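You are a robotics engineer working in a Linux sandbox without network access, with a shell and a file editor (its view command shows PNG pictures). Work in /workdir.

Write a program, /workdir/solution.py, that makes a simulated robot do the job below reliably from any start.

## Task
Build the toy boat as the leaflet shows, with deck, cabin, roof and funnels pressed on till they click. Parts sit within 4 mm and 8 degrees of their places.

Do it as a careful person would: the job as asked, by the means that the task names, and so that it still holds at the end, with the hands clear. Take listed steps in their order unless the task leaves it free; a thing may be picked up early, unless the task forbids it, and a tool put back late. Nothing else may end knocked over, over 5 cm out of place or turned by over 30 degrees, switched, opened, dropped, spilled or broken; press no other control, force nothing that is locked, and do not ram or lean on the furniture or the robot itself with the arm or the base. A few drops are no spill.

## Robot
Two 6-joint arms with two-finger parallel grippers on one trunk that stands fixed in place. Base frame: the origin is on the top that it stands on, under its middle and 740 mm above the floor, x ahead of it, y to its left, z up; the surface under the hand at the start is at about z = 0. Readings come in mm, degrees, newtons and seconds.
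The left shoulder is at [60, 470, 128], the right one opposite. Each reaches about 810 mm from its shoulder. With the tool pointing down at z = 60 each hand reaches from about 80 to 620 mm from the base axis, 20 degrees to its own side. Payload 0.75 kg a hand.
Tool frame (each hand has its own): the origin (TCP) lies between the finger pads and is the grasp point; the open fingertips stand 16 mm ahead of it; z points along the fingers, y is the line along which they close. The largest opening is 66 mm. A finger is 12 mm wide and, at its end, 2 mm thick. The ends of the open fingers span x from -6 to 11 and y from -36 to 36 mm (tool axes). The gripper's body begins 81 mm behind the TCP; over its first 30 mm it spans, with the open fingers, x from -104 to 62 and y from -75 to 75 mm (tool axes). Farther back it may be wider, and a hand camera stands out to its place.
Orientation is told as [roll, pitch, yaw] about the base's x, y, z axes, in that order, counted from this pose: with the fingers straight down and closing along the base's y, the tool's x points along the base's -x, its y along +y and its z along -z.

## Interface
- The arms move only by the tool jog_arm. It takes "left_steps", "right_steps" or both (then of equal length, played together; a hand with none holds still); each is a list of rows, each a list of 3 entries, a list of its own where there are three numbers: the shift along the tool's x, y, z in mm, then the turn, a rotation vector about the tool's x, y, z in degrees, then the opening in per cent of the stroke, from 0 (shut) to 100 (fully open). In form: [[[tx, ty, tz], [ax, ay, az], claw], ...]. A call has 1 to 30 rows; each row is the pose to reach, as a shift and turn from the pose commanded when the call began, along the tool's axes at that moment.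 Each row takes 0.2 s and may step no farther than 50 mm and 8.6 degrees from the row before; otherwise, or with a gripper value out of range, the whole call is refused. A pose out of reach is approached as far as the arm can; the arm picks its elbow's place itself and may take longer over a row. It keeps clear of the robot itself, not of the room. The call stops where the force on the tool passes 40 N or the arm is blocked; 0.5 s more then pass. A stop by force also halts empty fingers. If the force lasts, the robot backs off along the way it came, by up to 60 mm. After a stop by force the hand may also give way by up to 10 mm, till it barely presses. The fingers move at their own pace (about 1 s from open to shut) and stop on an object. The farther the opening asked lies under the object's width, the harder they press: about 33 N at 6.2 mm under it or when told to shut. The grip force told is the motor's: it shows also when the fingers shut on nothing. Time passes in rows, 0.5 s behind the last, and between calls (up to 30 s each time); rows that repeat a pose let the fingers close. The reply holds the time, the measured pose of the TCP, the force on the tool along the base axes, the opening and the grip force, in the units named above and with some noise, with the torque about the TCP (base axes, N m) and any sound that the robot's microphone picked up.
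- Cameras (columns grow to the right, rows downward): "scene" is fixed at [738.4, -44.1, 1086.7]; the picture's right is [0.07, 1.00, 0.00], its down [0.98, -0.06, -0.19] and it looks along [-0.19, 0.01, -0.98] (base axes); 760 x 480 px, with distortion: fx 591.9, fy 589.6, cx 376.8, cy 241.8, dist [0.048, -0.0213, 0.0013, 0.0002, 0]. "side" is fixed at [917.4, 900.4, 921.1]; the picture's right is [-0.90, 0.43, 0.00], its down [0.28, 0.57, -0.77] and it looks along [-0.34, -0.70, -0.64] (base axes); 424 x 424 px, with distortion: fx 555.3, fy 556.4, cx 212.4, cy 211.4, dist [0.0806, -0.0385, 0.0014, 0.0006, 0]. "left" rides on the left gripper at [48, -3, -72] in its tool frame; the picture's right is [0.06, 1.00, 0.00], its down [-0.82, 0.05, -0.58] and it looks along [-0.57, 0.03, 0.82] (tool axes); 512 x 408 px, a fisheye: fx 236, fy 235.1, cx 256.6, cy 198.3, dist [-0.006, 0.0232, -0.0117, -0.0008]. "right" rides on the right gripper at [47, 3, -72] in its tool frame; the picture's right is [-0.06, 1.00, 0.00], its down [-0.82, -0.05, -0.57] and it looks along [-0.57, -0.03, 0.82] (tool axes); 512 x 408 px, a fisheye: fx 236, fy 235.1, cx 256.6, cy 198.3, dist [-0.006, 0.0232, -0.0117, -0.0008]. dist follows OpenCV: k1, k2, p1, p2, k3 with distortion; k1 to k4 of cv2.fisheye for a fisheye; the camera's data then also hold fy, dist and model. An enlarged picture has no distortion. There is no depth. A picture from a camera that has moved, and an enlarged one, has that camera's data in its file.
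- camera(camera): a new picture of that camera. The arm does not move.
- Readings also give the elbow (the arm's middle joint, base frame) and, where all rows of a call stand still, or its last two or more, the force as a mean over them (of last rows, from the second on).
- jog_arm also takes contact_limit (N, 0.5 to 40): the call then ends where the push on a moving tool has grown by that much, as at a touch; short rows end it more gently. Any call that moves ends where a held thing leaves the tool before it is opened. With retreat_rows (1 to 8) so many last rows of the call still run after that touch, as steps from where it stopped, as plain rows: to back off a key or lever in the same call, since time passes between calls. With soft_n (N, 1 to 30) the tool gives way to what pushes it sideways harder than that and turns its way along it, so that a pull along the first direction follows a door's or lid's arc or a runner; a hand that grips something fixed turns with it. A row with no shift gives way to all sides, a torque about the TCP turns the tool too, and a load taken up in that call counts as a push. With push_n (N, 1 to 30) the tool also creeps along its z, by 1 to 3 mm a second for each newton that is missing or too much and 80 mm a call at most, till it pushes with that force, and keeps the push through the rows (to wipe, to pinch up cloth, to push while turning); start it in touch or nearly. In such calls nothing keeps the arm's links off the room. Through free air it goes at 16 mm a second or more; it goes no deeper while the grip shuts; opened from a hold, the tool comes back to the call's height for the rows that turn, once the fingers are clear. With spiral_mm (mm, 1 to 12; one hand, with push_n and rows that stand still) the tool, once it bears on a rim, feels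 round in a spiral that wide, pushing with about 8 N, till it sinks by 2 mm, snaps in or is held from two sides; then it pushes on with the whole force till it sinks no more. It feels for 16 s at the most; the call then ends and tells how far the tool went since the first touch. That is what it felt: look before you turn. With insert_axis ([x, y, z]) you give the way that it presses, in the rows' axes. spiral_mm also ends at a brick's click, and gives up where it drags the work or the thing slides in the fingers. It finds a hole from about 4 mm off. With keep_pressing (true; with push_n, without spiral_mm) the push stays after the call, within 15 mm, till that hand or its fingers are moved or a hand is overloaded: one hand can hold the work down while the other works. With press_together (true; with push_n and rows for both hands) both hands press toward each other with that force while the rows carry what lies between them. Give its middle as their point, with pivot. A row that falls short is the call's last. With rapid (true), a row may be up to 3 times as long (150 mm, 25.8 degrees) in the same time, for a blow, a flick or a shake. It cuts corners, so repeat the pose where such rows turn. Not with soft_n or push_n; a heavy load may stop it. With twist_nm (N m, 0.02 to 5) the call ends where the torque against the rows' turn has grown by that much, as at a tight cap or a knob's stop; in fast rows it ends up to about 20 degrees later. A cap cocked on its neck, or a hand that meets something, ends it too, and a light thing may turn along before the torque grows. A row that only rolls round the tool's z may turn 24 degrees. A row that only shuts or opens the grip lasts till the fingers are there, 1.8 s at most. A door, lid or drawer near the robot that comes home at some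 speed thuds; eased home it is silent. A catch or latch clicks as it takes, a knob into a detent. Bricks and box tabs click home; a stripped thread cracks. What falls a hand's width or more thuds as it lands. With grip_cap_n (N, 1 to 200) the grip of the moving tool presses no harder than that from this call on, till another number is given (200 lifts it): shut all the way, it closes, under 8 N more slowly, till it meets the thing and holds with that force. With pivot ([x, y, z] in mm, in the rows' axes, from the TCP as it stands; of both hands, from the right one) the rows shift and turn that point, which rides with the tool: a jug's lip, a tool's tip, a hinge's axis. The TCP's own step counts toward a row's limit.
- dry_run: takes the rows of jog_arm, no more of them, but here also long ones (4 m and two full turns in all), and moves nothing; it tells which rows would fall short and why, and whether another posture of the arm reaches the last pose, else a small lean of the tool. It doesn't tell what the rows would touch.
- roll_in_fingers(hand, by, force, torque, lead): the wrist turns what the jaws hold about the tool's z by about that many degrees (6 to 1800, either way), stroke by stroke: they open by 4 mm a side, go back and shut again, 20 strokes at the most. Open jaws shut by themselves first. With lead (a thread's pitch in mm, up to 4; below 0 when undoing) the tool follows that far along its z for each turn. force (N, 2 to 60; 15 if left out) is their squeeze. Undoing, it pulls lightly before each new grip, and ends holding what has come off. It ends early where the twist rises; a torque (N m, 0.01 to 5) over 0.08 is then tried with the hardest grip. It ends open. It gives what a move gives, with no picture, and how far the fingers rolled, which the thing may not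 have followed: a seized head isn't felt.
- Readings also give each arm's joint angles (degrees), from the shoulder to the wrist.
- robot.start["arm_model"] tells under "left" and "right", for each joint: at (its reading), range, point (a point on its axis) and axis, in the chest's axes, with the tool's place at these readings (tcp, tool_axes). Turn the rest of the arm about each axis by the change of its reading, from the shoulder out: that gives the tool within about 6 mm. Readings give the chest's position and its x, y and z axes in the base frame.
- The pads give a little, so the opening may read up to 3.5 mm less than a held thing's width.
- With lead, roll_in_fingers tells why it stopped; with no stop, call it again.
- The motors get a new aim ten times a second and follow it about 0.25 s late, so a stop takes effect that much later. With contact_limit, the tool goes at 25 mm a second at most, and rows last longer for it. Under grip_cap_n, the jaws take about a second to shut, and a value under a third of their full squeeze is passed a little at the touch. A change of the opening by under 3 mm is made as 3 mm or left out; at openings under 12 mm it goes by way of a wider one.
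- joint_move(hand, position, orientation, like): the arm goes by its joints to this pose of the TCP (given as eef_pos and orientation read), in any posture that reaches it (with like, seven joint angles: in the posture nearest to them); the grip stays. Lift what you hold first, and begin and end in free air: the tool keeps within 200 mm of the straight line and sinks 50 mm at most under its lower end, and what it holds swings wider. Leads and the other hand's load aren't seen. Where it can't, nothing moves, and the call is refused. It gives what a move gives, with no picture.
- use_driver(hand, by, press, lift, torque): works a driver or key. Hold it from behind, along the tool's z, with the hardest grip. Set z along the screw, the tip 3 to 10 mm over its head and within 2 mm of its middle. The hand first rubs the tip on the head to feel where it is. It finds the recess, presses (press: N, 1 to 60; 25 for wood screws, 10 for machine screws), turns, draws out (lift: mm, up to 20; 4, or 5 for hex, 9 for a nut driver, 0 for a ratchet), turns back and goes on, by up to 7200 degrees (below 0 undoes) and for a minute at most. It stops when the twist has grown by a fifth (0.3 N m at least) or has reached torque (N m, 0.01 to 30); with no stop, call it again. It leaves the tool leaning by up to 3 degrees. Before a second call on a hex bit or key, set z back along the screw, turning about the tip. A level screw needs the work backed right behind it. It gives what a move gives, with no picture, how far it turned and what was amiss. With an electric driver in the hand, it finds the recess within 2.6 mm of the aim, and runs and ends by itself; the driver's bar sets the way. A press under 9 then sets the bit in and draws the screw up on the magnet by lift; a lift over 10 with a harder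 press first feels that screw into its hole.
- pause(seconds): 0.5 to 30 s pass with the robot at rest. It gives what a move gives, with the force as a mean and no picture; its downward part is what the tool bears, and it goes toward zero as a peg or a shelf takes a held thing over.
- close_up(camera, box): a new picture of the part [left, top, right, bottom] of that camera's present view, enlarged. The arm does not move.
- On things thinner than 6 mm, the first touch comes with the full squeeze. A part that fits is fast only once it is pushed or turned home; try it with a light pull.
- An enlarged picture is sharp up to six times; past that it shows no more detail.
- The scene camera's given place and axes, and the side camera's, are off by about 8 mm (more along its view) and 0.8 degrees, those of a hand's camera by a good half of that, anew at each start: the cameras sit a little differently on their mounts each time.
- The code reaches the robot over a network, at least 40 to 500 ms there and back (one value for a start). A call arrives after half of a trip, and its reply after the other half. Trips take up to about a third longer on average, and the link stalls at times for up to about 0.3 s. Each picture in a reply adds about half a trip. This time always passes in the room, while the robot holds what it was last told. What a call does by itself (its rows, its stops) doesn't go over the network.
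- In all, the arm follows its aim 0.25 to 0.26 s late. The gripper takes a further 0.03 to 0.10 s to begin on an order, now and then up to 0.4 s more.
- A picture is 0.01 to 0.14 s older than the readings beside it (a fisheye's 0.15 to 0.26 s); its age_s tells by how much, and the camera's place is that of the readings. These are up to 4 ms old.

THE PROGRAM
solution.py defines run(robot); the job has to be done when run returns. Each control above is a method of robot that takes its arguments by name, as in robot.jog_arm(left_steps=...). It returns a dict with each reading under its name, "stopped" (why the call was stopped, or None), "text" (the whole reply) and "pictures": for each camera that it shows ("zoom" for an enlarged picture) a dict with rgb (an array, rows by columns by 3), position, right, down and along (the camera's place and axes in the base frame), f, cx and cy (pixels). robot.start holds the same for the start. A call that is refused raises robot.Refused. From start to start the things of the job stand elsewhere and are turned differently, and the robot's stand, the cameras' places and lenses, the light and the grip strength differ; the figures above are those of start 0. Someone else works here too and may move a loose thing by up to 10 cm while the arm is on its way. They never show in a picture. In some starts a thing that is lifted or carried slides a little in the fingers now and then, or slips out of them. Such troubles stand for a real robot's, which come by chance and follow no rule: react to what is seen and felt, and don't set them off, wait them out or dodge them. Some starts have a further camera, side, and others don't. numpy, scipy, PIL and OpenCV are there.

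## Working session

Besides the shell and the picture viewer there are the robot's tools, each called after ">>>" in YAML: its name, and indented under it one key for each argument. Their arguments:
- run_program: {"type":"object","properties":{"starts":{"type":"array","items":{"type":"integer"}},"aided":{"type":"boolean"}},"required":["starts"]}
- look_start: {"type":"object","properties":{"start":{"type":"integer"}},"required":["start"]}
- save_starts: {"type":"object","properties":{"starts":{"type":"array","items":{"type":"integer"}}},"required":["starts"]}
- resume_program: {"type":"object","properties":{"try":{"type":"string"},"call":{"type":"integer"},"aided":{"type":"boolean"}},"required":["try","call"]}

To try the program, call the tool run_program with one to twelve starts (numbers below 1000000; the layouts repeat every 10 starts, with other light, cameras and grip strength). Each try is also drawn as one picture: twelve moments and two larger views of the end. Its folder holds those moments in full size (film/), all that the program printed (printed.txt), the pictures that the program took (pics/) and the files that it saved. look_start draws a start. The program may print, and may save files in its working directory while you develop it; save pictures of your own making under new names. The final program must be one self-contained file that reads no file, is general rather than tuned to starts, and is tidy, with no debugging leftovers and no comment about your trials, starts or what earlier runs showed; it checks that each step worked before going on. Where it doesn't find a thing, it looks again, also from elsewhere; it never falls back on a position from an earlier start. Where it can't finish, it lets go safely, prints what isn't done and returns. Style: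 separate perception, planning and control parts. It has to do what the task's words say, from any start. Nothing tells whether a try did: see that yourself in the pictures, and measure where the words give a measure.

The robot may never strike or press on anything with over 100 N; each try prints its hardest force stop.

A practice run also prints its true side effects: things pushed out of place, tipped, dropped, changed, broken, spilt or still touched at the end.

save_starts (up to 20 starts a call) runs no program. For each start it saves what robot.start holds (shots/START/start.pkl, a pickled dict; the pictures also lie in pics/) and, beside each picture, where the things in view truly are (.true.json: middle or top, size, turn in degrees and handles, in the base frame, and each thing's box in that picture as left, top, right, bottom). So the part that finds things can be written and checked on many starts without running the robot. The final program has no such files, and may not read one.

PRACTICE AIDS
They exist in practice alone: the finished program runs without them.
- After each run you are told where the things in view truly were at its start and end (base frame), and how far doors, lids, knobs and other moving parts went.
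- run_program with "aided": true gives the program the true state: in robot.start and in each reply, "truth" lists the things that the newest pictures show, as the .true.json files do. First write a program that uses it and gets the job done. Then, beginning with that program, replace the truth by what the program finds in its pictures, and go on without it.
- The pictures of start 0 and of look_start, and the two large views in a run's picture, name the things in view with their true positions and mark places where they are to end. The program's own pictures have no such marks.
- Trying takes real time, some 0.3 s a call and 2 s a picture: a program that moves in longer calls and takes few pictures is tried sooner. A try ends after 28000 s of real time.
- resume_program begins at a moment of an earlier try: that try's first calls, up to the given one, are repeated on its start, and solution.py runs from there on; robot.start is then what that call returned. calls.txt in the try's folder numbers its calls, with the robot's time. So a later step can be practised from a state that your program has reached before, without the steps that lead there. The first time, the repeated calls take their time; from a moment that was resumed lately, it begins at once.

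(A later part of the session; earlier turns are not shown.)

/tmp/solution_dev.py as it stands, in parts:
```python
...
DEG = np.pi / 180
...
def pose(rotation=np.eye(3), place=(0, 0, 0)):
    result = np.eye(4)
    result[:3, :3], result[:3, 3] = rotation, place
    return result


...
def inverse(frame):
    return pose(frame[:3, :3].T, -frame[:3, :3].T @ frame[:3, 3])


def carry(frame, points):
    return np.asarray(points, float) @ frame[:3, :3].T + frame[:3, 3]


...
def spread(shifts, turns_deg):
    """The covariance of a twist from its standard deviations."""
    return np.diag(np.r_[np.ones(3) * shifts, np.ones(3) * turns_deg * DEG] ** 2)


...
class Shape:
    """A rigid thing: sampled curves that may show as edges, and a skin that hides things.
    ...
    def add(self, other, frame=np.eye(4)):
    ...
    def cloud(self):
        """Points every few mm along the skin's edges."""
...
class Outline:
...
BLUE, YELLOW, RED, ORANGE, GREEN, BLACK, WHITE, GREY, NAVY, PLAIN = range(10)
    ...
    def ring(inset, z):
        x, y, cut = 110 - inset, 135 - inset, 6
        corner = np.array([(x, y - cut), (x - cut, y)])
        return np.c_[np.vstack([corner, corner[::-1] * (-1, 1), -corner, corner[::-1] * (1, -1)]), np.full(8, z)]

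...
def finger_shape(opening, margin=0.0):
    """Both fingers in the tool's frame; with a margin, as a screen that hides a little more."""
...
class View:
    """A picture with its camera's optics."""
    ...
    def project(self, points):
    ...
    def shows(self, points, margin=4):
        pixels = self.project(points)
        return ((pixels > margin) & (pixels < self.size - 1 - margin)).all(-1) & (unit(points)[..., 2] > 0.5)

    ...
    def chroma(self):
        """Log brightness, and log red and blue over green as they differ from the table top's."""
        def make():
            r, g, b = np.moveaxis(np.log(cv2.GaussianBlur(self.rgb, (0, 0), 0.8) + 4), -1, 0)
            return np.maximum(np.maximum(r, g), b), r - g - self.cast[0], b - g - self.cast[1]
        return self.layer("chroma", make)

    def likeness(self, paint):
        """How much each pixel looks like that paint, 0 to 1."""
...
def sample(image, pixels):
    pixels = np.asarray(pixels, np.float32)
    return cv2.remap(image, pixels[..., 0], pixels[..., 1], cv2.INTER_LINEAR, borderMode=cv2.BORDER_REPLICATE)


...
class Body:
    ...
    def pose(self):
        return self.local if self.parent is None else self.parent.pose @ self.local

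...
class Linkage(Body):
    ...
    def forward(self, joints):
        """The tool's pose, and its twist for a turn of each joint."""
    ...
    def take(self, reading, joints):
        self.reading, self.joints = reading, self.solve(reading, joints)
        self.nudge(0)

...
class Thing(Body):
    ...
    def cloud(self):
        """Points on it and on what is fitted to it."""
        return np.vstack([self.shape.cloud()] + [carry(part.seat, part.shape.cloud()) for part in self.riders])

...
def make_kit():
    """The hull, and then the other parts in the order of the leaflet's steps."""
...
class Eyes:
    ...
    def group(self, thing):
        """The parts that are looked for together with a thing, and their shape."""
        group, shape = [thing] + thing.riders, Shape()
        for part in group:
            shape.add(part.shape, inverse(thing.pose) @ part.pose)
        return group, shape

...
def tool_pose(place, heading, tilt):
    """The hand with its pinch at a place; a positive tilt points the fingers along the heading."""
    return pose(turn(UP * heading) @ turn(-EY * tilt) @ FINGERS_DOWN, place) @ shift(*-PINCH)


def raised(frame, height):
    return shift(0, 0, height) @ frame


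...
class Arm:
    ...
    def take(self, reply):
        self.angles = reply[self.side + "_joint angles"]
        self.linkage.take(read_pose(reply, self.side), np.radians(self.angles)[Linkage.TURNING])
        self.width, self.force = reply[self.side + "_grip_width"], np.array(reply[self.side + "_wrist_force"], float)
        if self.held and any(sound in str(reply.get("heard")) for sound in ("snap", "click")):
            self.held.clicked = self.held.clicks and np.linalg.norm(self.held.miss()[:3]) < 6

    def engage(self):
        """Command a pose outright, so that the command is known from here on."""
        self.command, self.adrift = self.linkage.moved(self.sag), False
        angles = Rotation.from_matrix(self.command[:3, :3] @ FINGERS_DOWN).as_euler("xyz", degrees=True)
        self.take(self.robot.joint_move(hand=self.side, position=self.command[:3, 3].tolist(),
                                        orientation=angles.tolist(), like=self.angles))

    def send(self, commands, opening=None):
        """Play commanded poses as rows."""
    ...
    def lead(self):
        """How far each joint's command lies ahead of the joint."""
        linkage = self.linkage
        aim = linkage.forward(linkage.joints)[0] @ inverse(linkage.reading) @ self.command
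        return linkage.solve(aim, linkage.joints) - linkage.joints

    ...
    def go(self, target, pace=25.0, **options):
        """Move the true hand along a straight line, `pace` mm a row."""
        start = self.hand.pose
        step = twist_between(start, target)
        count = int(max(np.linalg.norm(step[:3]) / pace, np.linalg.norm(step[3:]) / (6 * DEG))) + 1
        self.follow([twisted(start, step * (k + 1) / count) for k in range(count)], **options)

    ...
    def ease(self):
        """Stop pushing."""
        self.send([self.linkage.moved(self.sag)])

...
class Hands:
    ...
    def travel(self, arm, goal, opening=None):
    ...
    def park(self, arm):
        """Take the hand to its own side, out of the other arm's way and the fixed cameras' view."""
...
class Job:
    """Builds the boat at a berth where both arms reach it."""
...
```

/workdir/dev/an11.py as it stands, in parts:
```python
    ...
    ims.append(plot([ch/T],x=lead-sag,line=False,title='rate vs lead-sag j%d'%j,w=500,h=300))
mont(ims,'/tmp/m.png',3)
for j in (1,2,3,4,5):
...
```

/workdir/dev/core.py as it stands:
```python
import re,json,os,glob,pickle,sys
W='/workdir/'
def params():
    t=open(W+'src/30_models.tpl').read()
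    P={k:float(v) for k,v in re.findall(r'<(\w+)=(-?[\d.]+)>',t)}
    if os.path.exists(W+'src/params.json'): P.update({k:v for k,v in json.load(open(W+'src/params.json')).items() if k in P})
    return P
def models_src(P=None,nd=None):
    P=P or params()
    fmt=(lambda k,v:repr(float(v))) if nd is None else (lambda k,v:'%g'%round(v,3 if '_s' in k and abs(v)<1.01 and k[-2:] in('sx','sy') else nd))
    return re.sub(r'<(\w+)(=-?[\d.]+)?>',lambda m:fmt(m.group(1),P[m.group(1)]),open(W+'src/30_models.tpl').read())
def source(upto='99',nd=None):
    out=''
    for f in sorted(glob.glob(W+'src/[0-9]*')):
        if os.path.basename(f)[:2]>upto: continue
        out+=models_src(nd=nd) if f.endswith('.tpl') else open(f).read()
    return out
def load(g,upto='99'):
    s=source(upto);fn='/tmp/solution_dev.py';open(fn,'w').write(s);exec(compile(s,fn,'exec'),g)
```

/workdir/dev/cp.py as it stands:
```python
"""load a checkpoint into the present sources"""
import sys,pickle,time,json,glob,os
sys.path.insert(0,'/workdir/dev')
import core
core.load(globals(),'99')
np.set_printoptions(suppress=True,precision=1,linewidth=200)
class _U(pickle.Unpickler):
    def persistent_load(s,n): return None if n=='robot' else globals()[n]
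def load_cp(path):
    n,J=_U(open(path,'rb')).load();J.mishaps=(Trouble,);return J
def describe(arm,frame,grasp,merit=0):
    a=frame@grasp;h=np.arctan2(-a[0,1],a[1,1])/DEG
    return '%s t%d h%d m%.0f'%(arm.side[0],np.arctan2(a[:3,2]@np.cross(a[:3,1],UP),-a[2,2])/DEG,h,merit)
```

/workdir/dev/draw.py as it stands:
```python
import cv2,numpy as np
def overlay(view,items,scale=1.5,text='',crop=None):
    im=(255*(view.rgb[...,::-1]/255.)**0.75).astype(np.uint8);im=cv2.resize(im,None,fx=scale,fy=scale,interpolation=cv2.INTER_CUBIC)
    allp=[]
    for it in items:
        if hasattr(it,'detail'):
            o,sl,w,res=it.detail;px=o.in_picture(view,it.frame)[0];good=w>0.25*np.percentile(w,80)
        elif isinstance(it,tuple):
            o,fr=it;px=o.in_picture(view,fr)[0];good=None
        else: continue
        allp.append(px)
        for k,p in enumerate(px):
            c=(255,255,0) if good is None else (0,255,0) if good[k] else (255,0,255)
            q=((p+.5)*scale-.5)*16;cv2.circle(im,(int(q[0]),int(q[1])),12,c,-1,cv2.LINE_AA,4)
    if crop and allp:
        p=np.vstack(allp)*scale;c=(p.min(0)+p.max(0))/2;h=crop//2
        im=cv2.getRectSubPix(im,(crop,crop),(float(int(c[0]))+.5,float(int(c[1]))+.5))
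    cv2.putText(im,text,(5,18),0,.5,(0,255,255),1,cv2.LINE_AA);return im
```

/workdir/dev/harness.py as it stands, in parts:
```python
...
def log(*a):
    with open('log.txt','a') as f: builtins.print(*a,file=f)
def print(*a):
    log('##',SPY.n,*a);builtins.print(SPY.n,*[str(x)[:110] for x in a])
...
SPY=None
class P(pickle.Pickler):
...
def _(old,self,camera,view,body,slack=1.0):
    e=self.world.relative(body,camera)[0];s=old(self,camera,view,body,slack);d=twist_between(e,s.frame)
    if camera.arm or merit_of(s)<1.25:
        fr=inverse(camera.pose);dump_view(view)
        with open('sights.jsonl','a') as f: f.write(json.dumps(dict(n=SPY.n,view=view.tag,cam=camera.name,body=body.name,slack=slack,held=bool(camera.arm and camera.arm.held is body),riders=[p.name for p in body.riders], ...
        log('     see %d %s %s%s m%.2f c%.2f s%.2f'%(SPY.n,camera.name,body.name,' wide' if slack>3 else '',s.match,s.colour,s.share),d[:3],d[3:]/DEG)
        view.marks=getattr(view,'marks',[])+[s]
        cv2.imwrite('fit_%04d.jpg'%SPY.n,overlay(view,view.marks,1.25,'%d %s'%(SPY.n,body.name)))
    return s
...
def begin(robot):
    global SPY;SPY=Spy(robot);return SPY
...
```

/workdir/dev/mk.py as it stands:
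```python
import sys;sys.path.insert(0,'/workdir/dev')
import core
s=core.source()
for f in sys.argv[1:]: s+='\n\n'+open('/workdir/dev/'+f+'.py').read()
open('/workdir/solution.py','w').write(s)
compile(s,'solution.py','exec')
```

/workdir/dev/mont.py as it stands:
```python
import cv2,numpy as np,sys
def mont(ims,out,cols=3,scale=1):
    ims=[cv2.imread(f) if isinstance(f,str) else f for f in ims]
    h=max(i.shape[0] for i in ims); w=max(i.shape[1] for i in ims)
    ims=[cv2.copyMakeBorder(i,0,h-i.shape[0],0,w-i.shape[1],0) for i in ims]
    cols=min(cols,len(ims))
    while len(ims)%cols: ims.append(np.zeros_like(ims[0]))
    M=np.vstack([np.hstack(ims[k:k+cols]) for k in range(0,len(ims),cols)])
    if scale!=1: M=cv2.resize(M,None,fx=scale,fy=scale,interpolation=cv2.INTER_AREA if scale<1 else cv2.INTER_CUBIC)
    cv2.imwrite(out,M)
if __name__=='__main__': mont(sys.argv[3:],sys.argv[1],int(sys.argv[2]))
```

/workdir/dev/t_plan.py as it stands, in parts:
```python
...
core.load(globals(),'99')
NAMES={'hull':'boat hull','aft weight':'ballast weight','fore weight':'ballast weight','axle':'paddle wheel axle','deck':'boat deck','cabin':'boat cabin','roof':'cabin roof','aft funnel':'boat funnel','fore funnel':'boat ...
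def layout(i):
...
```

```bash
cd /workdir && cat > dev/reg.py <<'EOF'
"""offline replay of the fits that the harness dumped"""
from cp import *
from draw import overlay
from mont import mont
KIT={p.name:p for p in make_kit()}
_views={}
def views(run):
    if run not in _views: _views[run]={v['tag']:v for v in map(json.loads,open(run+'/views.jsonl'))}
    return _views[run]
def get_view(run,tag):
    v=views(run)[tag];rgb=cv2.imread(f'{run}/{tag}.jpg')[...,::-1]
    return View(dict(rgb=rgb,right=[1,0,0],down=[0,1,0],along=[0,0,1],position=[0,0,0],f=v['focal'][0],fy=v['focal'][1],cx=v['centre'][0],cy=v['centre'][1],model=v['model'],dist=v['dist']),tuple(v['cast']))
def sights(pattern,test=lambda s:True):
    for run in sorted(glob.glob('/workdir/runs/'+pattern)):
        if os.path.exists(run+'/sights.jsonl'):
            for s in map(json.loads,open(run+'/sights.jsonl')):
                s['run']=run
                if test(s): yield s
def ortho(m):
    m=np.array(m);return pose(Rotation.from_matrix(m[:3,:3]).as_matrix(),m[:3,3])
def inputs(s):
    view=get_view(s['run'],s['view']);P={k:ortho(v) for k,v in s['parts'].items()};names=[s['body']]+s['riders'];shape=Shape();e=P[s['body']]
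    for n in names: shape.add(KIT[n].shape,inverse(e)@P[n])
    screens=Shape()
    for n,f in P.items():
        if n not in names and view.shows(carry(f,KIT[n].shape.cloud()[::9]),-30).any(): screens.add(KIT[n].shape,f)
    if s['hand']: screens.add(finger_shape(s['width'],1.2),ortho(s['hand']))
    return view,shape,e,3*np.array(s['doubt'])+spread(.5*s['slack'],.6*s['slack']),screens
def tag(s): return '%s/%d %s %s'%(s['run'].split('start')[1],s['n'],s['cam'],s['body'])
EOF
cat > dev/q2.py <<'EOF'
from reg import *
ims=[];seen=set()
for s in sights('019*',lambda s:s['body']=='white buoy' and s['cam'] in('scene','side')):
    f=ortho(s['frame']);w=(ortho(s['campose'])@f)[:3,3];key=(s['run'],s['cam'],round(w[0]/40),round(w[1]/40))
    if key in seen or s['match']<.6: continue
    seen.add(key);v=get_view(s['run'],s['view']);c=v.project(f[:3,3]);cut=lambda im:cv2.resize(cv2.getRectSubPix(np.ascontiguousarray(im,np.float32),(70,70),tuple(map(float,c))),(175,175),interpolation=cv2.INTER_CUBIC)
    a=np.arange(24)*np.pi/12;ring=lambda r,z:v.project(carry(f,np.c_[r*np.cos(a),r*np.sin(a),a*0+z]))[None]
    L=[np.median(sample(m,ring(11,10)))-np.median(sample(m,ring(26,0))) for m in v.chroma()];B=[np.median(sample(m,ring(26,0))) for m in v.chroma()]
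    print(tag(s),w,'m%.2f c%.2f'%(s['match'],s['colour']),np.round(L,2).tolist(),np.round(B,2).tolist())
    ims.append(np.vstack([np.clip(cut(v.rgb[...,::-1]),0,255),np.clip(255*cut(v.likeness(WHITE)),0,255)[...,None].repeat(3,2)]).astype(np.uint8))
mont(ims[:16],'/tmp/m.png',8)
EOF
python dev/q2.py
```

```text
23/87 scene white buoy [393.    0.8  -0.1] m0.81 c0.06 [0.14000000059604645, 0.009999999776482582, 0.009999999776482582] [5.320000171661377, -0.0, 0.009999999776482582]
23/93 scene white buoy [ 600.  -304.2    2.9] m0.73 c0.49 [-0.20000000298023224, -0.05000000074505806, 0.09000000357627869] [5.369999885559082, 0.05999999865889549, -0.07000000029802322]
25/88 scene white buoy [377.7  -4.3  -0.2] m0.67 c0.39 [0.05999999865889549, 0.019999999552965164, 0.009999999776482582] [5.170000076293945, -0.009999999776482582, 0.009999999776482582]
25/112 scene white buoy [ 393.5 -188.8   -0.9] m0.72 c0.41 [0.09000000357627869, 0.019999999552965164, 0.009999999776482582] [5.210000038146973, -0.0, 0.0]
26/89 scene white buoy [373.5  -2.9   0.7] m0.78 c0.13 [0.11999999731779099, 0.019999999552965164, 0.009999999776482582] [5.179999828338623, -0.009999999776482582, 0.009999999776482582]
26/91 scene white buoy [ 601.1 -339.9    3.7] m0.67 c0.56 [-0.20000000298023224, -0.03999999910593033, 0.09000000357627869] [5.269999980926514, 0.05999999865889549, -0.07000000029802322]
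27/86 scene white buoy [392.3  -6.    0.3] m0.83 c0.28 [0.20000000298023224, 0.029999999329447746, 0.009999999776482582] [5.110000133514404, -0.009999999776482582, 0.009999999776482582]
27/109 scene white buoy [ 351.8 -233.4    0.5] m0.80 c0.06 [0.23999999463558197, 0.019999999552965164, 0.009999999776482582] [5.159999847412109, -0.0, 0.009999999776482582]
27/190 scene white buoy [ 601.1 -336.4    3.8] m0.61 c0.26 [-0.07000000029802322, -0.03999999910593033, 0.09000000357627869] [5.21999979019165, 0.05000000074505806, -0.05999999865889549]
28/86 scene white buoy [389.1   1.6  -1.2] m0.80 c0.33 [0.1899999976158142, 0.019999999552965164, 0.019999999552965164] [5.190000057220459, -0.0, -0.0]
28/108 scene white buoy [ 344.3 -188.4   -0.8] m0.69 c0.38 [0.18000000715255737, 0.019999999552965164, 0.019999999552965164] [5.190000057220459, -0.0, -0.0]
29/87 scene white buoy [390.    0.1  -0.8] m0.80 c0.20 [0.1899999976158142, 0.019999999552965164, 0.019999999552965164] [5.289999961853027, -0.0, 0.009999999776482582]
29/112 scene white buoy [ 393.2 -184.4   -0.5] m0.67 c0.00 [0.14000000059604645, 0.019999999552965164, 0.019999999552965164] [5.380000114440918, 0.0, 0.019999999552965164]
31/85 scene white buoy [381.7  -0.5   0.3] m0.84 c0.24 [0.11999999731779099, -0.0, 0.03999999910593033] [5.420000076293945, -0.0, 0.009999999776482582]
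31/109 scene white buoy [ 439.  -173.6   -0.7] m0.79 c0.16 [0.09000000357627869, -0.009999999776482582, 0.03999999910593033] [5.460000038146973, -0.0, 0.019999999552965164]
31/133 scene white buoy [ 524.1 -290.3    4.1] m0.62 c-0.00 [-0.3799999952316284, 0.5899999737739563, -0.03999999910593033] [5.300000190734863, 0.09000000357627869, -0.09000000357627869]
32/94 scene white buoy [383.4  -3.4  -0.8] m0.85 c0.21 [0.23000000417232513, 0.019999999552965164, 0.019999999552965164] [5.070000171661377, -0.0, 0.009999999776482582]
32/117 scene white buoy [ 376.8 -157.7   -0.3] m0.73 c0.07 [0.20999999344348907, 0.019999999552965164, 0.009999999776482582] [5.130000114440918, -0.0, 0.019999999552965164]
```

View /tmp/m.png

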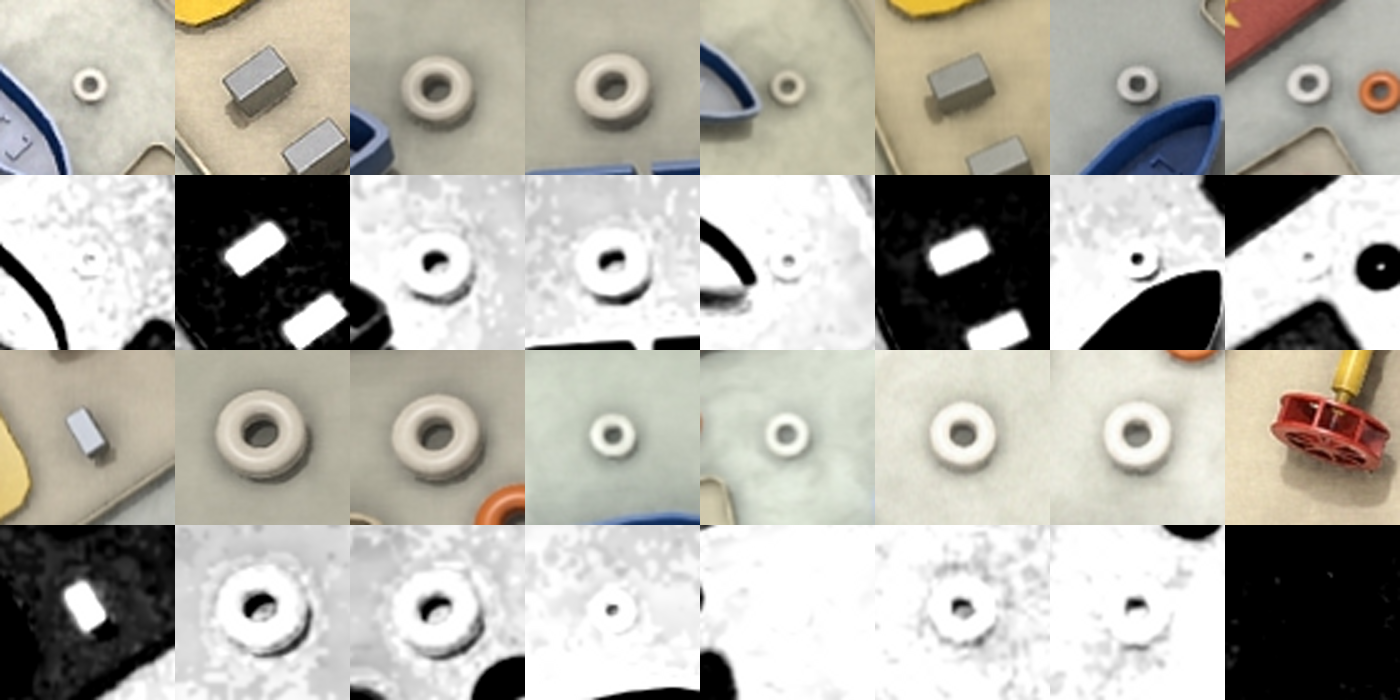

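```bash
cd /workdir && grep -B6 -A8 "aft funnel is not" runs/019_start32/log.txt | cut -c1-130; cat dev/tr.py; python dev/tr.py runs/019_start32 funnel | head -8; for s in 25 27 28 32; do echo "== $s"; grep -E " (hover|dip|down|seen|after) (aft|fore) weight" runs/019_start$s/log.txt | cut -c1-100; done
```

```text
     see 398 scene white buoy m0.76 c0.06 s1.00 [-9.7 -7.1 -1.5] [-0.2 -0.8  0. ]
   found 400 side white buoy m0.81 c0.31 [ 384.5 -153.2    0. ] h15 lean0
== checkpoint call 400 t 709.5 real 678 cpu 80
-- take 400 aft funnel [415.8 121.7  -0. ] left t39 h-90 cost1 open35
     see 403 left aft funnel m0.10 c0.00 s1.00 [-1.8 -2.5 -0.3] [-0.  -0.6  0. ]
     see 403 left aft funnel wide m0.22 c-0.01 s0.72 [-8.1 13.4 11. ] [-3.4 -2.4 -0.2]
## 403 Trouble: the aft funnel is not where it was
     see 408 scene white buoy m0.76 c0.06 s1.00 [-10.3  -7.   -1.5] [-0.2 -0.8  0. ]
   found 408 scene aft funnel m0.77 c0.89 [500.6 123.9   4. ] h90 lean0
   found 410 side white buoy m0.81 c0.36 [ 384.4 -153.2    0. ] h15 lean0
== checkpoint call 410 t 728.2 real 694 cpu 83
-- take 410 aft funnel [500.6 123.9   4. ] left t39 h-60 cost0 open35
     see 413 left aft funnel m0.71 c0.63 s1.00 [ 3.6 -1.  -3.1] [ 0.5 -0.8  0.1]
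     see 415 left aft funnel m0.70 c0.73 s1.00 [ 0.1  0.1 -0.1] [-0.1 -0.1  0. ]
     see 417 left aft funnel m0.70 c0.75 s1.00 [ 0.2  0.7 -0.4] [0.1 0.1 0. ]
import json,sys,numpy as np
# changes of the true places through a run
run=sys.argv[1];pat=sys.argv[2] if len(sys.argv)>2 else '';seen=[]
for l in open(f'runs/{run}/truth.jsonl'):
    n,t,cam,T=json.loads(l)
    for x in T:
        if pat not in x['name']: continue
        key=(x['name'],tuple(x['centre']),x['tilt'])
        if not any(k[0]==key[0] and np.linalg.norm(np.subtract(k[1],key[1]))<(2.5 if pat else 12) for k in seen[-40:]):
            seen.append(key)
            if n>20: print(n,t,cam,x['name'],x['centre'],x['yaw'],x['tilt'])
== 25
   153 hover aft weight [ 0.2 -1.4 12.7] [-0.9  0.6  0.5] F [2.6 1.8 1.2] w 15.1
   154 dip aft weight [0.2 0.4 3. ] [0.1 0.7 0.5] F [-5.5 -4.7 -0.4] w 15.1
   155 down aft weight [-0.3 -0.2 -0.7] [-0.2  0.1  0.1] F [3.8 3.5 6.7] w 15.1
   156 seen aft weight [ 0.  -0.2 -0.7] [-0.1  0.6  0.4] F [3.8 3.5 6.7] w 15.1
   160 after aft weight [ 0.3 -0.3 -0.6] [ 0.3  0.1 -0.1] F [ 0.  -0.9 -2.9] w 29.9
   184 hover fore weight [-0.  -1.3 12. ] [-0.7  0.1 -0.1] F [-2.9 -3.6 -0.6] w 15.1
   185 dip fore weight [-0.9  0.5  6.6] [-0.   0.4  0. ] F [-3.1 -4.9  4.3] w 15.1
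   186 down fore weight [ 2.  -0.4  2.7] [-0.5 -0.3  0.1] F [ 1.2  4.4 11.4] w 15.1
   187 seen fore weight [-0.4  0.   3.1] [ 1.6 10.1  0.2] F [ 1.2  4.4 11.4] w 15.1
   190 hover fore weight [-0.4 -0.2  8.5] [-1.6  0.5 -0.2] F [ 1.7  1.9 -1.6] w 15.1
   191 dip fore weight [-0.8 -0.6  7. ] [-1.7  0.6 -0.1] F [1.4 2.4 5.2] w 15.1
   192 down fore weight [-1.1  1.1 -0.2] [0.  0.1 0.2] F [-2.2 -1.6  1.8] w 15.1
   193 seen fore weight [-1.1  0.9  0.5] [-0.6  0.7 -0.2] F [-2.2 -1.6  1.8] w 15.1
   197 after fore weight [-0.6  0.7 -0.1] [ 0.4  0.2 -0.7] F [-0.8 -0.5 -3. ] w 29.9
== 27
   157 hover aft weight [-0.1 -0.9 11.3] [-0.7  0.8  0.7] F [2.  0.4 2.9] w 14.9
   158 dip aft weight [-0.1 -1.2  6.9] [-0.4  0.8  0.7] F [-2.1 -3.1  2.7] w 14.9
   159 down aft weight [ 0.2 -2.6  6.3] [-0.9  0.   0. ] F [ 3.4  1.9 16.7] w 14.9
   160 seen aft weight [ 0.3 -2.4  6.4] [-1.2  0.2  0.2] F [ 3.4  1.9 16.7] w 14.9
   165 hover aft weight [-0.1 -2.  12.1] [-0.9  0.4 -0.2] F [-1.6  0.   0.1] w 14.9
   166 dip aft weight [-0.9 -1.4  6.5] [-0.4  0.6 -0.1] F [ 0.5 -0.5  5.9] w 14.9
   167 down aft weight [-0.7 -1.7  6.2] [-0.5 -0.1 -0.1] F [ 3.4  0.9 16.3] w 14.9
   168 seen aft weight [-0.5 -1.5  6.5] [-0.6 -1.5 -0.2] F [ 3.4  0.9 16.3] w 14.9
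   170 hover aft weight [-0.1 -1.4 12.7] [-0.5  1.2 -0.3] F [-5.  -4.  -2.1] w 14.9
   171 dip aft weight [-0.1 -0.1  3.7] [ 0.4  1.3 -0.3] F [-2.8 -1.1 -0.2] w 14.9
   172 down aft weight [ 0.   0.7 -0.4] [ 0.   0.1 -0.1] F [6.6 5.7 3.8] w 14.9
   173 seen aft weight [ 0.1  0.8 -0.4] [ 0.5  0.7 -0. ] F [6.6 5.7 3.8] w 14.9
   177 after aft weight [ 0.4  0.4 -0.8] [ 0.1 -0.3 -0.8] F [ 0.3 -0.1 -3.1] w 26.1
== 28
   149 hover aft weight [ 1.2 -3.2 11.6] [ 1.2 -1.2 -0. ] F [-5.6 -6.4 -1.3] w 15.0
   150 dip aft weight [ 1.5 -4.3  7.3] [ 1.5 -1.1 -0. ] F [0.3 1.2 5.4] w 15.0
   151 down aft weight [ 1.5 -2.9  6.9] [-1.  -0.2 -0.1] F [2.  0.4 2.3] w 15.0
   152 seen aft weight [ 1.5 -3.   6.7] [-1.  -0.3 -0.1] F [2.  0.4 2.3] w 15.0
   157 hover aft weight [ 1.4 -1.1 13.5] [-0.3  0.1  0. ] F [-0.6 -1.  -1.1] w 15.0
   158 dip aft weight [ 2.  -0.3  6.2] [0.3 0.2 0.1] F [-1.1 -1.1  4.7] w 15.0
   159 down aft weight [ 2.4 -2.   6.4] [-0.6 -0.3  0.4] F [4.3 4.7 9.1] w 15.0
   160 seen aft weight [ 1.9 -1.4  6.5] [-0.8 -0.4  0.4] F [4.3 4.7 9.1] w 15.0
   162 hover aft weight [ 0.4 -1.5 13.2] [-0.4 -0.3  0.1] F [-5.2 -5.6 -1.7] w 15.0
   163 dip aft weight [ 0.4 -1.4  6.5] [ 0.3 -0.   0.1] F [-4.8 -5.4  1.8] w 15.0
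   164 down aft weight [ 0.5 -2.1  6.4] [-0.7 -0.2 -0.2] F [2.5 2.  5. ] w 15.0
   165 seen aft weight [ 0.5 -1.7  6.4] [-0.5 -0.3 -0.6] F [2.5 2.  5. ] w 15.0
   167 hover aft weight [ 0.4 -0.9 11. ] [-0.3  0.1 -0.1] F [-1.3 -0.9 -3.4] w 15.0
   168 dip aft weight [-0.1  2.4  1.4] [ 1.   0.5 -0.1] F [-5.6 -6.1 -0.5] w 15.0
   169 down aft weight [ 0.3 -0.1  0.3] [ 0.1 -0.1  0.1] F [6.7 7.  2.4] w 15.0
   170 seen aft weight [ 0.6 -0.3  0.2] [ 0.4 -0.5 -0.2] F [6.7 7.  2.4] w 15.0
   174 after aft weight [-0.3 -0.6 -0.5] [-0.3  1.8  0.1] F [-0.1 -0.5 -3. ] w 26.2
   197 hover fore weight [-0.   2.2 12.3] [2.  0.  0.1] F [3.4 4.1 0.2] w 15.0
   198 dip fore weight [0.3 1.8 6.6] [ 1.7 -0.2  0.1] F [-3.5 -4.2  4. ] w 15.0
   199 down fore weight [-1.   2.9  6.6] [0.7 0.2 0.1] F [-5.9 -6.9  8.1] w 15.0
   200 seen fore weight [-0.7  2.7  6.4] [0.  0.2 0.6] F [-5.9 -6.9  8.1] w 15.0
   205 hover fore weight [-1.3  3.2 13.9] [ 0.4 -0.1  0. ] F [-2.5 -2.2 -2.5] w 15.0
   206 dip fore weight [-1.4  2.4  6.6] [-0.4 -0.5  0.2] F [-6.8 -7.5  4.5] w 15.0
   207 down fore weight [-1.7  2.6  6.4] [0.9 0.1 0.2] F [6.7 8.1 5.3] w 15.0
   208 seen fore weight [-1.3  2.7  6.4] [0.9 0.1 0.3] F [6.7 8.1 5.3] w 15.0
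   210 hover fore weight [-0.2  0.6 11.6] [ 0.1 -0.1 -0.2] F [-1.8 -2.6 -3.1] w 15.0
   211 dip fore weight [ 0.2 -0.8  2.8] [-0.6 -0.3 -0.2] F [-2.4 -1.3  0.2] w 15.0
   212 down fore weight [-0.1 -0.8 -0.4] [ 0.1 -0.  -0.1] F [5.3 7.2 2.7] w 15.0
   213 seen fore weight [ 0.1 -0.4 -0.3] [ 0.4 -0.1 -0.1] F [5.3 7.2 2.7] w 15.0
   217 after fore weight [-0.4  0.  -0.7] [-0.   0.8 -1. ] F [-0.3 -0.8 -3.1] w 30.1
== 32
   164 hover aft weight [0.2 0.6 8.7] [0.5 0.3 0. ] F [ 1.9  2.5 -1.4] w 15.0
   165 dip aft weight [-0.1  1.6  6.3] [0.7 0.2 0. ] F [-5.3 -4.2  5.4] w 15.0
   166 down aft weight [-0.4  1.  -0.8] [ 0.1 -0.1 -0. ] F [2.2 0.1 8.7] w 15.0
   167 seen aft weight [ 0.1  0.9 -0.7] [0.6 0.5 0.4] F [2.2 0.1 8.7] w 15.0
   171 after aft weight [ 0.1  0.4 -0.4] [ 0.2  0.3 -0.3] F [ 0.2  1.  -2.7] w 25.9
   197 hover fore weight [-0.2 -0.5 11.5] [-1.1  0.5 -0. ] F [-3.2 -4.2 -1.4] w 15.0
   198 dip fore weight [-1.  -0.1  6.4] [-0.8  0.6  0.1] F [-3.2 -5.4  3.6] w 15.0
   199 down fore weight [-0.1 -1.5  6.4] [-0.6 -0.2  0. ] F [-1.2 -1.5  9. ] w 15.0
   200 seen fore weight [-0.4 -1.1  6.4] [ 0.1 -0.3  0.6] F [-1.2 -1.5  9. ] w 15.0
   205 hover fore weight [ 0.7 -2.4 12.6] [-0.7  0.1  0. ] F [ 0.2 -0.6 -1.5] w 15.0
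   206 dip fore weight [ 0.3 -2.4  6.4] [-0.3  0.3 -0.1] F [1.  0.7 7.2] w 15.0
   207 down fore weight [ 0.5 -2.6  6.3] [-1.  -0.3 -0.1] F [-1.1 -2.   7.8] w 15.0
   208 seen fore weight [ 0.3 -2.3  6.5] [-0.2 -0.2  0.4] F [-1.1 -2.   7.8] w 15.0
   213 hover fore weight [ 0.7 -1.7 11.4] [-0.7  0.1  0. ] F [ 0.4  1.9 -1.9] w 15.0
   214 dip fore weight [-0.1 -1.2  6.8] [-0.4  0.1  0.1] F [-1.  -3.8  4.6] w 15.0
   215 down fore weight [ 0.2 -1.9  6.2] [-0.6 -0.2 -0.1] F [ 2.5  1.5 14.3] w 15.0
   216 seen fore weight [ 0.2 -2.   6.4] [ 0.2 -0.2  0.4] F [ 2.5  1.5 14.3] w 15.0
   219 hover fore weight [ 0.1 -1.   9.1] [-0.1 -0.2  0.1] F [-0.7 -0.8 -2.6] w 15.0
   220 dip fore weight [ 0.3 -1.5  7.5] [-0.  -0.1  0.2] F [-5.  -5.8  3.5] w 15.0
   221 down fore weight [ 0.7 -2.3  7.3] [-0.8 -0.3  0. ] F [ 0.  -1.4 13.8] w 15.0
   222 seen fore weight [ 0.5 -2.   6.4] [-0.8 -0.3 -0.1] F [ 0.  -1.4 13.8] w 15.0
   224 hover fore weight [ 0.2 -1.1 11.1] [-0.5 -0.1 -0.1] F [-3.4 -4.1 -1.8] w 15.0
   225 dip fore weight [-0.2 -1.4  6.7] [-0.3  0.1 -0. ] F [ 0.8 -0.1  7.4] w 15.0
   226 down fore weight [ 0.3 -2.1  6.4] [-0.8 -0.5 -0. ] F [ 2.4  1.2 15.5] w 15.0
   227 seen fore weight [-0.  -1.7  6.4] [-0.6 -0.3 -0.1] F [ 2.4  1.2 15.5] w 15.0
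   242 hover fore weight [ 1.7 -2.2 11.8] [-1.2 -0.1 -0.1] F [ 0.1  0.  -0.8] w 15.0
   243 dip fore weight [ 1.5 -1.3  6.2] [-0.6  0.1 -0. ] F [-3.5 -4.1  4.6] w 15.0
   244 down fore weight [ 1.7 -1.7  5.9] [-0.6 -0.5  0.1] F [-1.2 -1.2 13.5] w 15.0
   245 seen fore weight [ 1.5 -1.5  6.1] [-0.4 -0.2  0.2] F [-1.2 -1.2 13.5] w 15.0
   248 hover fore weight [ 0.4 -0.5 11. ] [-0.   0.3 -0. ] F [0.3 0.8 0.1] w 15.0
   249 dip fore weight [ 0.2 -0.   4. ] [ 0.4  0.4 -0.1] F [0.7 1.  1.6] w 15.0
   250 down fore weight [ 0.2  0.1 -0.3] [0.1 0.1 0. ] F [3.2 4.3 1.2] w 15.0
   251 seen fore weight [ 0.2  0.1 -0.4] [ 0.2 -0.1  0.2] F [3.2 4.3 1.2] w 15.0
   255 after fore weight [ 0.5 -0.  -0.7] [ 0.3 -1.4 -0.4] F [ 0.4  0.4 -3.4] w 30.1Traceback (most recent call last):
  File "/workdir/dev/tr.py", line 4, in <module>
    for l in open(f'runs/{run}/truth.jsonl'):
             ~~~~^^^^^^^^^^^^^^^^^^^^^^^^^^^
FileNotFoundError: [Errno 2] No such file or directory: 'runs/runs/019_start32/truth.jsonl'
```

```bash
cd /workdir && cat > dev/q3.py <<'EOF'
import json,sys,numpy as np
np.set_printoptions(suppress=True,precision=2,linewidth=220,formatter={'float':lambda v:'%5.2f'%v})
R=[json.loads(l) for l in open(f'runs/{sys.argv[1]}/arm.jsonl')];a,b=int(sys.argv[2]),int(sys.argv[3]);last=0
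for r in R:
    if a<=r['n']<=b:
        d=np.degrees(np.subtract(r['joints'],r['before']));L=np.degrees(r['lead']);s=np.degrees(r['sag'])
        print(r['n'],'%-6s %2d %4.1fs'%(r['by'],r['rows'],r['t']-last),'lead0-sag',L+d-s,'moved',d,'lead1',L)
    last=r['t']
EOF
python dev/q3.py 019_start28 143 168;  python dev/q3.py 019_start28 192 212; grep trim runs/019_start28/log.txt | sed -n 7,16p
```

```text
143 follow 18  4.5s lead0-sag [28.15  2.30 -3.49 -6.15 12.80 74.08] moved [28.19  1.03 -3.71 -5.95 12.73 73.86] lead1 [-0.04 -0.23 -0.38 -0.17  0.03  0.22]
145 follow  9  3.4s lead0-sag [-1.53  1.54  3.83  2.86 -4.16 -1.48] moved [-1.31  0.77  3.30  2.78 -3.97 -1.13] lead1 [-0.22 -0.64 -0.16  0.11 -0.18 -0.34]
147 trim    2  1.7s lead0-sag [-0.00 -1.42 -0.59  0.00  0.00 -0.51] moved [-0.05 -0.04 -1.26  0.05  0.56 -0.41] lead1 [ 0.04 -2.88  0.03 -0.02 -0.55 -0.11]
148 trim    2  1.2s lead0-sag [ 0.00 -0.00  0.97 -0.00 -0.00 -0.31] moved [ 0.02 -0.03  0.56  0.02  0.08 -0.16] lead1 [-0.03 -1.48 -0.23 -0.00 -0.06 -0.17]
149 trim    2  1.2s lead0-sag [-0.00  1.42 -0.58  0.00 -0.00 -0.00] moved [ 0.03  0.52 -0.82 -0.04  0.10  0.03] lead1 [-0.04 -0.62 -0.40  0.06 -0.08 -0.04]
150 dip    12  3.1s lead0-sag [ 0.00  2.02  0.00 -0.00 -0.00  0.00] moved [ 0.03  0.83 -0.69 -0.04  0.18  0.04] lead1 [-0.04 -0.32  0.05  0.06 -0.17 -0.05]
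151 follow  8  2.4s lead0-sag [ 0.67 -2.27  5.32 -1.55 -4.18  1.59] moved [ 0.65 -2.26  4.39 -1.64 -4.05  1.71] lead1 [ 0.01 -1.52  0.28  0.11 -0.12 -0.13]
153 follow  4  2.1s lead0-sag [-0.16 -0.85 -1.19  0.16  2.09 -0.65] moved [-0.05 -0.03 -0.80  0.11  1.59 -0.52] lead1 [-0.12 -2.34 -1.04  0.08  0.51 -0.13]
155 trim   11  3.6s lead0-sag [-0.15 -0.26  0.41 -0.22  0.31  0.13] moved [ 0.05 -0.08  0.03 -0.12  0.40  0.27] lead1 [-0.21 -1.69 -0.25 -0.08 -0.02 -0.16]
156 trim   21  4.9s lead0-sag [-0.05  0.40 -0.41 -0.23 -0.32 -0.02] moved [-0.03  0.06 -0.80 -0.03  0.13 -0.08] lead1 [-0.02 -1.17 -0.24 -0.17 -0.38  0.04]
157 trim   21  5.1s lead0-sag [-0.04  0.67  0.41  0.11  0.31 -0.15] moved [ 0.11 -0.04  0.39 -0.03 -0.03  0.04] lead1 [-0.16 -0.80 -0.61  0.16  0.41 -0.21]
158 dip    13  3.4s lead0-sag [ 0.00  2.22  0.00 -0.00 -0.00  0.00] moved [ 0.04  0.81 -0.08  0.13 -0.15 -0.04] lead1 [-0.04 -0.10 -0.55 -0.11  0.21  0.03]
159 follow  7  2.1s lead0-sag [-0.31  0.00  2.05  0.12 -1.86  0.17] moved [-0.09 -0.59  1.03  0.15 -1.52 -0.19] lead1 [-0.23 -0.92  0.39 -0.01 -0.27  0.35]
161 follow  4  2.2s lead0-sag [-0.19  0.98 -1.60 -0.14  2.14 -0.01] moved [-0.19 -0.07 -1.18  0.09  1.54 -0.19] lead1 [-0.01 -0.45 -1.05 -0.20  0.67  0.17]
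163 dip    13  3.9s lead0-sag [-0.00  2.19  0.00  0.00 -0.00 -0.00] moved [ 0.02  1.04 -0.59 -0.04  0.28 -0.04] lead1 [-0.03 -0.36 -0.04  0.06 -0.17  0.03]
164 follow  7  2.2s lead0-sag [ 0.08 -0.46  2.34 -0.13 -1.95  0.59] moved [ 0.03 -0.75  1.41 -0.14 -1.62  0.61] lead1 [ 0.04 -1.22  0.29  0.03 -0.21 -0.03]
166 follow  4  2.1s lead0-sag [ 0.16 -1.30 -0.92 -0.23  1.43 -0.80] moved [ 0.10 -0.01 -0.83 -0.19  1.27 -0.41] lead1 [ 0.05 -2.79 -0.72 -0.01  0.28 -0.39]
168 dip    11  3.6s lead0-sag [ 0.00  1.95  0.00 -0.00 -0.00  0.00] moved [ 0.05  1.01  0.03 -0.01  0.29  0.03] lead1 [-0.06 -0.58 -0.53  0.03 -0.18 -0.04]
193 follow  7  2.8s lead0-sag [ 0.79  0.94  3.64 -1.38 -4.34  1.05] moved [ 0.56  0.14  2.71 -1.07 -3.79  0.68] lead1 [ 0.22 -0.69  0.33 -0.27 -0.46  0.33]
195 trim    2  1.8s lead0-sag [-0.21  1.42  0.58  0.00 -0.00 -0.47] moved [-0.05  0.63  0.09 -0.02  0.30 -0.40] lead1 [-0.16 -0.70  0.02  0.02 -0.26 -0.11]
196 trim    2  1.2s lead0-sag [ 0.00 -1.42 -0.74 -0.00  0.00  0.00] moved [-0.03 -0.14 -1.24  0.06  0.18 -0.12] lead1 [ 0.02 -2.77  0.05 -0.05 -0.14  0.08]
197 trim    2  1.2s lead0-sag [-0.00 -0.00  1.16  0.00 -0.00  0.31] moved [ 0.01  0.04  0.39 -0.16  0.12  0.05] lead1 [-0.02 -1.53  0.31  0.16 -0.08  0.23]
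198 dip    12  3.1s lead0-sag [ 0.00  2.04  0.00  0.00 -0.00 -0.00] moved [ 0.02  0.50  0.14 -0.10 -0.31 -0.00] lead1 [-0.03  0.05 -0.60  0.10  0.35 -0.04]
199 follow  7  2.2s lead0-sag [-0.28  3.12 -1.87  0.68  1.86  0.03] moved [-0.21  1.37 -2.53  0.70  2.03 -0.09] lead1 [-0.08  0.26  0.20 -0.01 -0.12  0.08]
201 follow  4  2.1s lead0-sag [ 0.19 -2.07  1.35 -0.30  0.22  0.91] moved [ 0.15 -0.46  0.70 -0.29  0.14  0.93] lead1 [ 0.04 -3.10  0.19 -0.00  0.12 -0.06]
203 trim   21  5.6s lead0-sag [-0.08 -1.01 -0.41 -0.11  0.09 -0.22] moved [ 0.01 -0.22 -0.48 -0.20  0.07 -0.09] lead1 [-0.10 -2.28 -0.40  0.09  0.06 -0.19]
204 trim   21  5.0s lead0-sag [ 0.06 -0.07  0.41  0.06  0.31 -0.06] moved [ 0.03  0.14  0.07 -0.03  0.43 -0.01] lead1 [ 0.02 -1.70 -0.12  0.10 -0.07 -0.10]
205 trim   20  4.7s lead0-sag [-0.01 -0.41 -0.41  0.22 -0.31 -0.07] moved [ 0.00 -0.06 -0.66  0.07 -0.10 -0.05] lead1 [-0.03 -1.84 -0.21  0.16 -0.17 -0.08]
206 dip    14  3.6s lead0-sag [-0.00  2.20  0.00  0.00 -0.00 -0.00] moved [ 0.05  1.21 -0.89 -0.05  0.62 -0.00] lead1 [-0.06 -0.50  0.43  0.06 -0.58 -0.06]
207 follow  7  2.2s lead0-sag [-0.27 -1.70  4.13  0.38 -3.06 -0.61] moved [-0.04 -1.59  3.09  0.21 -2.91 -0.52] lead1 [-0.23 -1.61  0.57  0.18 -0.10 -0.14]
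209 follow  4  2.1s lead0-sag [-0.21 -0.77 -1.26  0.21  2.01  0.57] moved [-0.06  0.02 -1.06 -0.03  1.86  0.58] lead1 [-0.16 -2.28 -0.66  0.24  0.19 -0.06]
211 dip    12  3.8s lead0-sag [ 0.00  1.97 -0.00 -0.00  0.00  0.00] moved [-0.00  0.81  0.18  0.02 -0.28 -0.03] lead1 [-0.01 -0.32 -0.55 -0.02  0.31 -0.03]
212 follow  4  1.5s lead0-sag [-0.09 -0.92  1.87  0.11 -1.69 -0.61] moved [ 0.01 -0.60  1.77  0.08 -1.85 -0.37] lead1 [-0.12 -1.81 -0.26  0.04  0.19 -0.30]
     trim False 3 calls 4s [ 0.3 -1.2  2.9] -> [-0.8  2.5 -0.6] [-1.6  1.1  0. ] sag [-0.01, -1.51, -0.64, 0.02, 0.01, -0.01]
     trim False 3 calls 14s [-0.6  0.2  0.1] -> [-1.1  0.3 -2.5] [-0.1 -0.2 -0. ] sag [-0.01, -1.51, -0.63, 0.02, 0.07, -0.01]
     trim True 0 calls 0s [-0.1  0.7 -2.2] -> [-0.1  0.7 -2.2] [-0.1  0.2 -0.1] sag [-0.01, -1.51, -0.63, 0.02, 0.12, -0.01]
     trim True 0 calls 0s [-0.1  0.1  0. ] -> [-0.1  0.1  0. ] [-0.2 -0.2  0.1] sag [-0.01, -1.51, -0.5, 0.02, 0.11, -0.01]
     trim True 0 calls 0s [ 0.2  0.8 -1.2] -> [ 0.2  0.8 -1.2] [0.1 0.1 0.2] sag [-0.01, -1.39, -0.59, 0.04, 0.09, -0.02]
     trim False 3 calls 4s [ 0.7 -0.7 -2.6] -> [-0.3 -1.3 -1.3] [-1.6  0.1 -0.1] sag [-0.01, -1.49, -0.46, 0.0, 0.04, -0.04]
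     trim False 3 calls 15s [-0.   1.2  4.1] -> [ 1.  -2.5 -2.9] [-0.1  0.3 -0. ] sag [-0.01, -1.49, -0.46, 0.0, 0.04, -0.06]
     trim True 0 calls 0s [-0.   0.2 -0.6] -> [-0.   0.2 -0.6] [0.3 0.2 0.2] sag [-0.01, -1.49, -0.37, 0.0, 0.03, -0.06]
     trim True 1 calls 2s [ 0.2  0.8 -1.8] -> [-0.6 -0.1 -1.2] [-0.5  0.3  0.2] sag [-0.01, -1.3, -0.43, 0.04, 0.04, -0.08]
     trim True 2 calls 7s [-2.2  0.3  0.7] -> [-0.  -0.1  0.4] [-0.4 -0.1  0.1] sag [-0.01, -1.29, -0.36, 0.04, -0.01, -0.09]
```

```bash
cd /workdir && cat > dev/st.py <<'EOF'
import sys,re,glob,collections
for run in sorted(glob.glob('runs/'+sys.argv[1]+'*')):
    L=open(run+'/log.txt').read().splitlines();C=collections.Counter(re.match(r'\s+\d+ hover (.*?) \[',l).group(1) for l in L if ' hover ' in l)
    T=[l for l in L if l.startswith('     trim')]
    print(run[5:],' '.join('%s:%d'%(''.join(w[:3] for w in k.split()),v) for k,v in C.items()),'| trims ok %d/%d'%(sum('True' in t for t in T),len(T)),'| troubles',sum('Trouble' in l for l in L))
EOF
python dev/st.py 018; python dev/st.py 019; ls runs; python - <<'EOF'
import json,glob
f=sorted(glob.glob('/workdir/runs/019_start28/pics/*zoom.json'))[20];print(open(f).read()[:900])
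EOF
```

```text
018_start20 aftwei:4 forwei:1 axl:1 dec:1 cab:1 roo:2 aftfun:1 forfun:1 orabuo:1 whibuo:1 cap:1 mas:1 | trims ok 29/33 | troubles 0
018_start21 aftwei:2 forwei:1 axl:1 dec:1 cab:1 roo:1 aftfun:1 forfun:1 orabuo:1 | trims ok 19/23 | troubles 9
018_start22 aftwei:8 forwei:2 axl:1 dec:1 cab:1 roo:1 aftfun:1 forfun:1 orabuo:1 | trims ok 21/31 | troubles 11
018_start24 aftwei:3 forwei:1 axl:1 dec:1 cab:1 roo:2 aftfun:1 forfun:1 orabuo:1 whibuo:1 cap:1 mas:1 | trims ok 27/32 | troubles 0
019_start23  | trims ok 3/3 | troubles 9
019_start25 aftwei:1 forwei:2 axl:1 dec:1 cab:1 roo:1 aftfun:1 forfun:1 orabuo:1 whibuo:1 cap:1 mas:1 | trims ok 19/30 | troubles 0
019_start26  | trims ok 2/3 | troubles 9
019_start27 aftwei:3 | trims ok 6/9 | troubles 9
019_start28 aftwei:4 forwei:3 axl:1 dec:1 cab:1 roo:1 aftfun:1 forfun:2 orabuo:1 whibuo:1 cap:1 mas:1 | trims ok 22/35 | troubles 0
019_start29  | trims ok 4/4 | troubles 9
019_start31  | trims ok 4/4 | troubles 9
019_start32 aftwei:1 forwei:7 axl:1 dec:1 cab:1 roo:1 aftfun:1 forfun:1 orabuo:1 whibuo:1 cap:1 mas:1 | trims ok 20/35 | troubles 2
002_start5
003_start5
004_start5
005_start4
005_start7
006_start0
007_start0
008_start0
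009_start0
010_start0
011_start3
012_start3
013_start3
014_start3
015_start3
016_start3
017_start0
017_start1
017_start11
017_start16
017_start2
017_start3
017_start4
017_start5
017_start6
017_start7
017_start8
017_start9
018_start20
018_start21
018_start22
018_start24
019_start23
019_start25
019_start26
019_start27
019_start28
019_start29
019_start31
019_start32
{"position": [919.8, 117.6, 1189.7], "right": [0.0931, 0.9957, 0.0], "down": [0.9395, -0.0878, -0.3312], "along": [-0.3298, 0.0308, -0.9435], "f": 1410.2, "cx": 437.5, "cy": 220.7, "age_s": 0.13}
```

```bash
cd /workdir && cat > dev/x_joint.py <<'EOF'
def run(robot):
    R=begin(robot);J=Job(R);arm=J.arms[0];out=[]
    for a in J.arms: a.engage();J.hands.park(a)
    def rec(tag,cmd=None):
        r=SPY.last;s=arm.side;arm.take(r)
        out.append(dict(tag=tag,t=r['time_s'],pos=list(r[s+'_eef_pos']),ori=list(r[s+'_orientation']),ang=list(r[s+'_joint angles']),q=np.degrees(arm.linkage.joints).tolist(),lead=np.degrees(arm.lead()).tolist()))
    home=tool_pose((440,-85,110),125*DEG,10*DEG)
    J.hands.travel(arm,home)
    r=R.camera(camera='right');log([k for k in r if k!='pictures'],r['text'][:700]);log({k:v for k,v in r['pictures']['right'].items() if k!='rgb'})
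    def watch(tag,n=4):
        rec(tag)
        for _ in range(n): R.pause(seconds=0.5);rec(tag+' wait')
    watch('arrive',6)
    for k in range(3):
        arm.go(raised(home,-20),4);watch('down');arm.go(home,4);watch('up')
    arm.ease();watch('ease',8)
    for j,top,step in((2,1.6,.1),(4,1.0,.08),(0,.5,.04),(3,.8,.08),(1,2.4,.2)):
        arm.ease();base=arm.linkage.forward(arm.linkage.joints+arm.sag)[0];q0=arm.linkage.joints+arm.sag;c0=arm.command
        for v in np.r_[np.arange(0,top,step),np.arange(top,-top,-step),np.arange(-top,step,step)]:
            arm.send([c0@inverse(base)@arm.linkage.forward(q0+np.eye(6)[j]*v*DEG)[0]]);rec('stair %d'%j)
    json.dump(out,open('joint.json','w'))
EOF
python dev/mk.py harness x_joint
```

```text
(no output)
```

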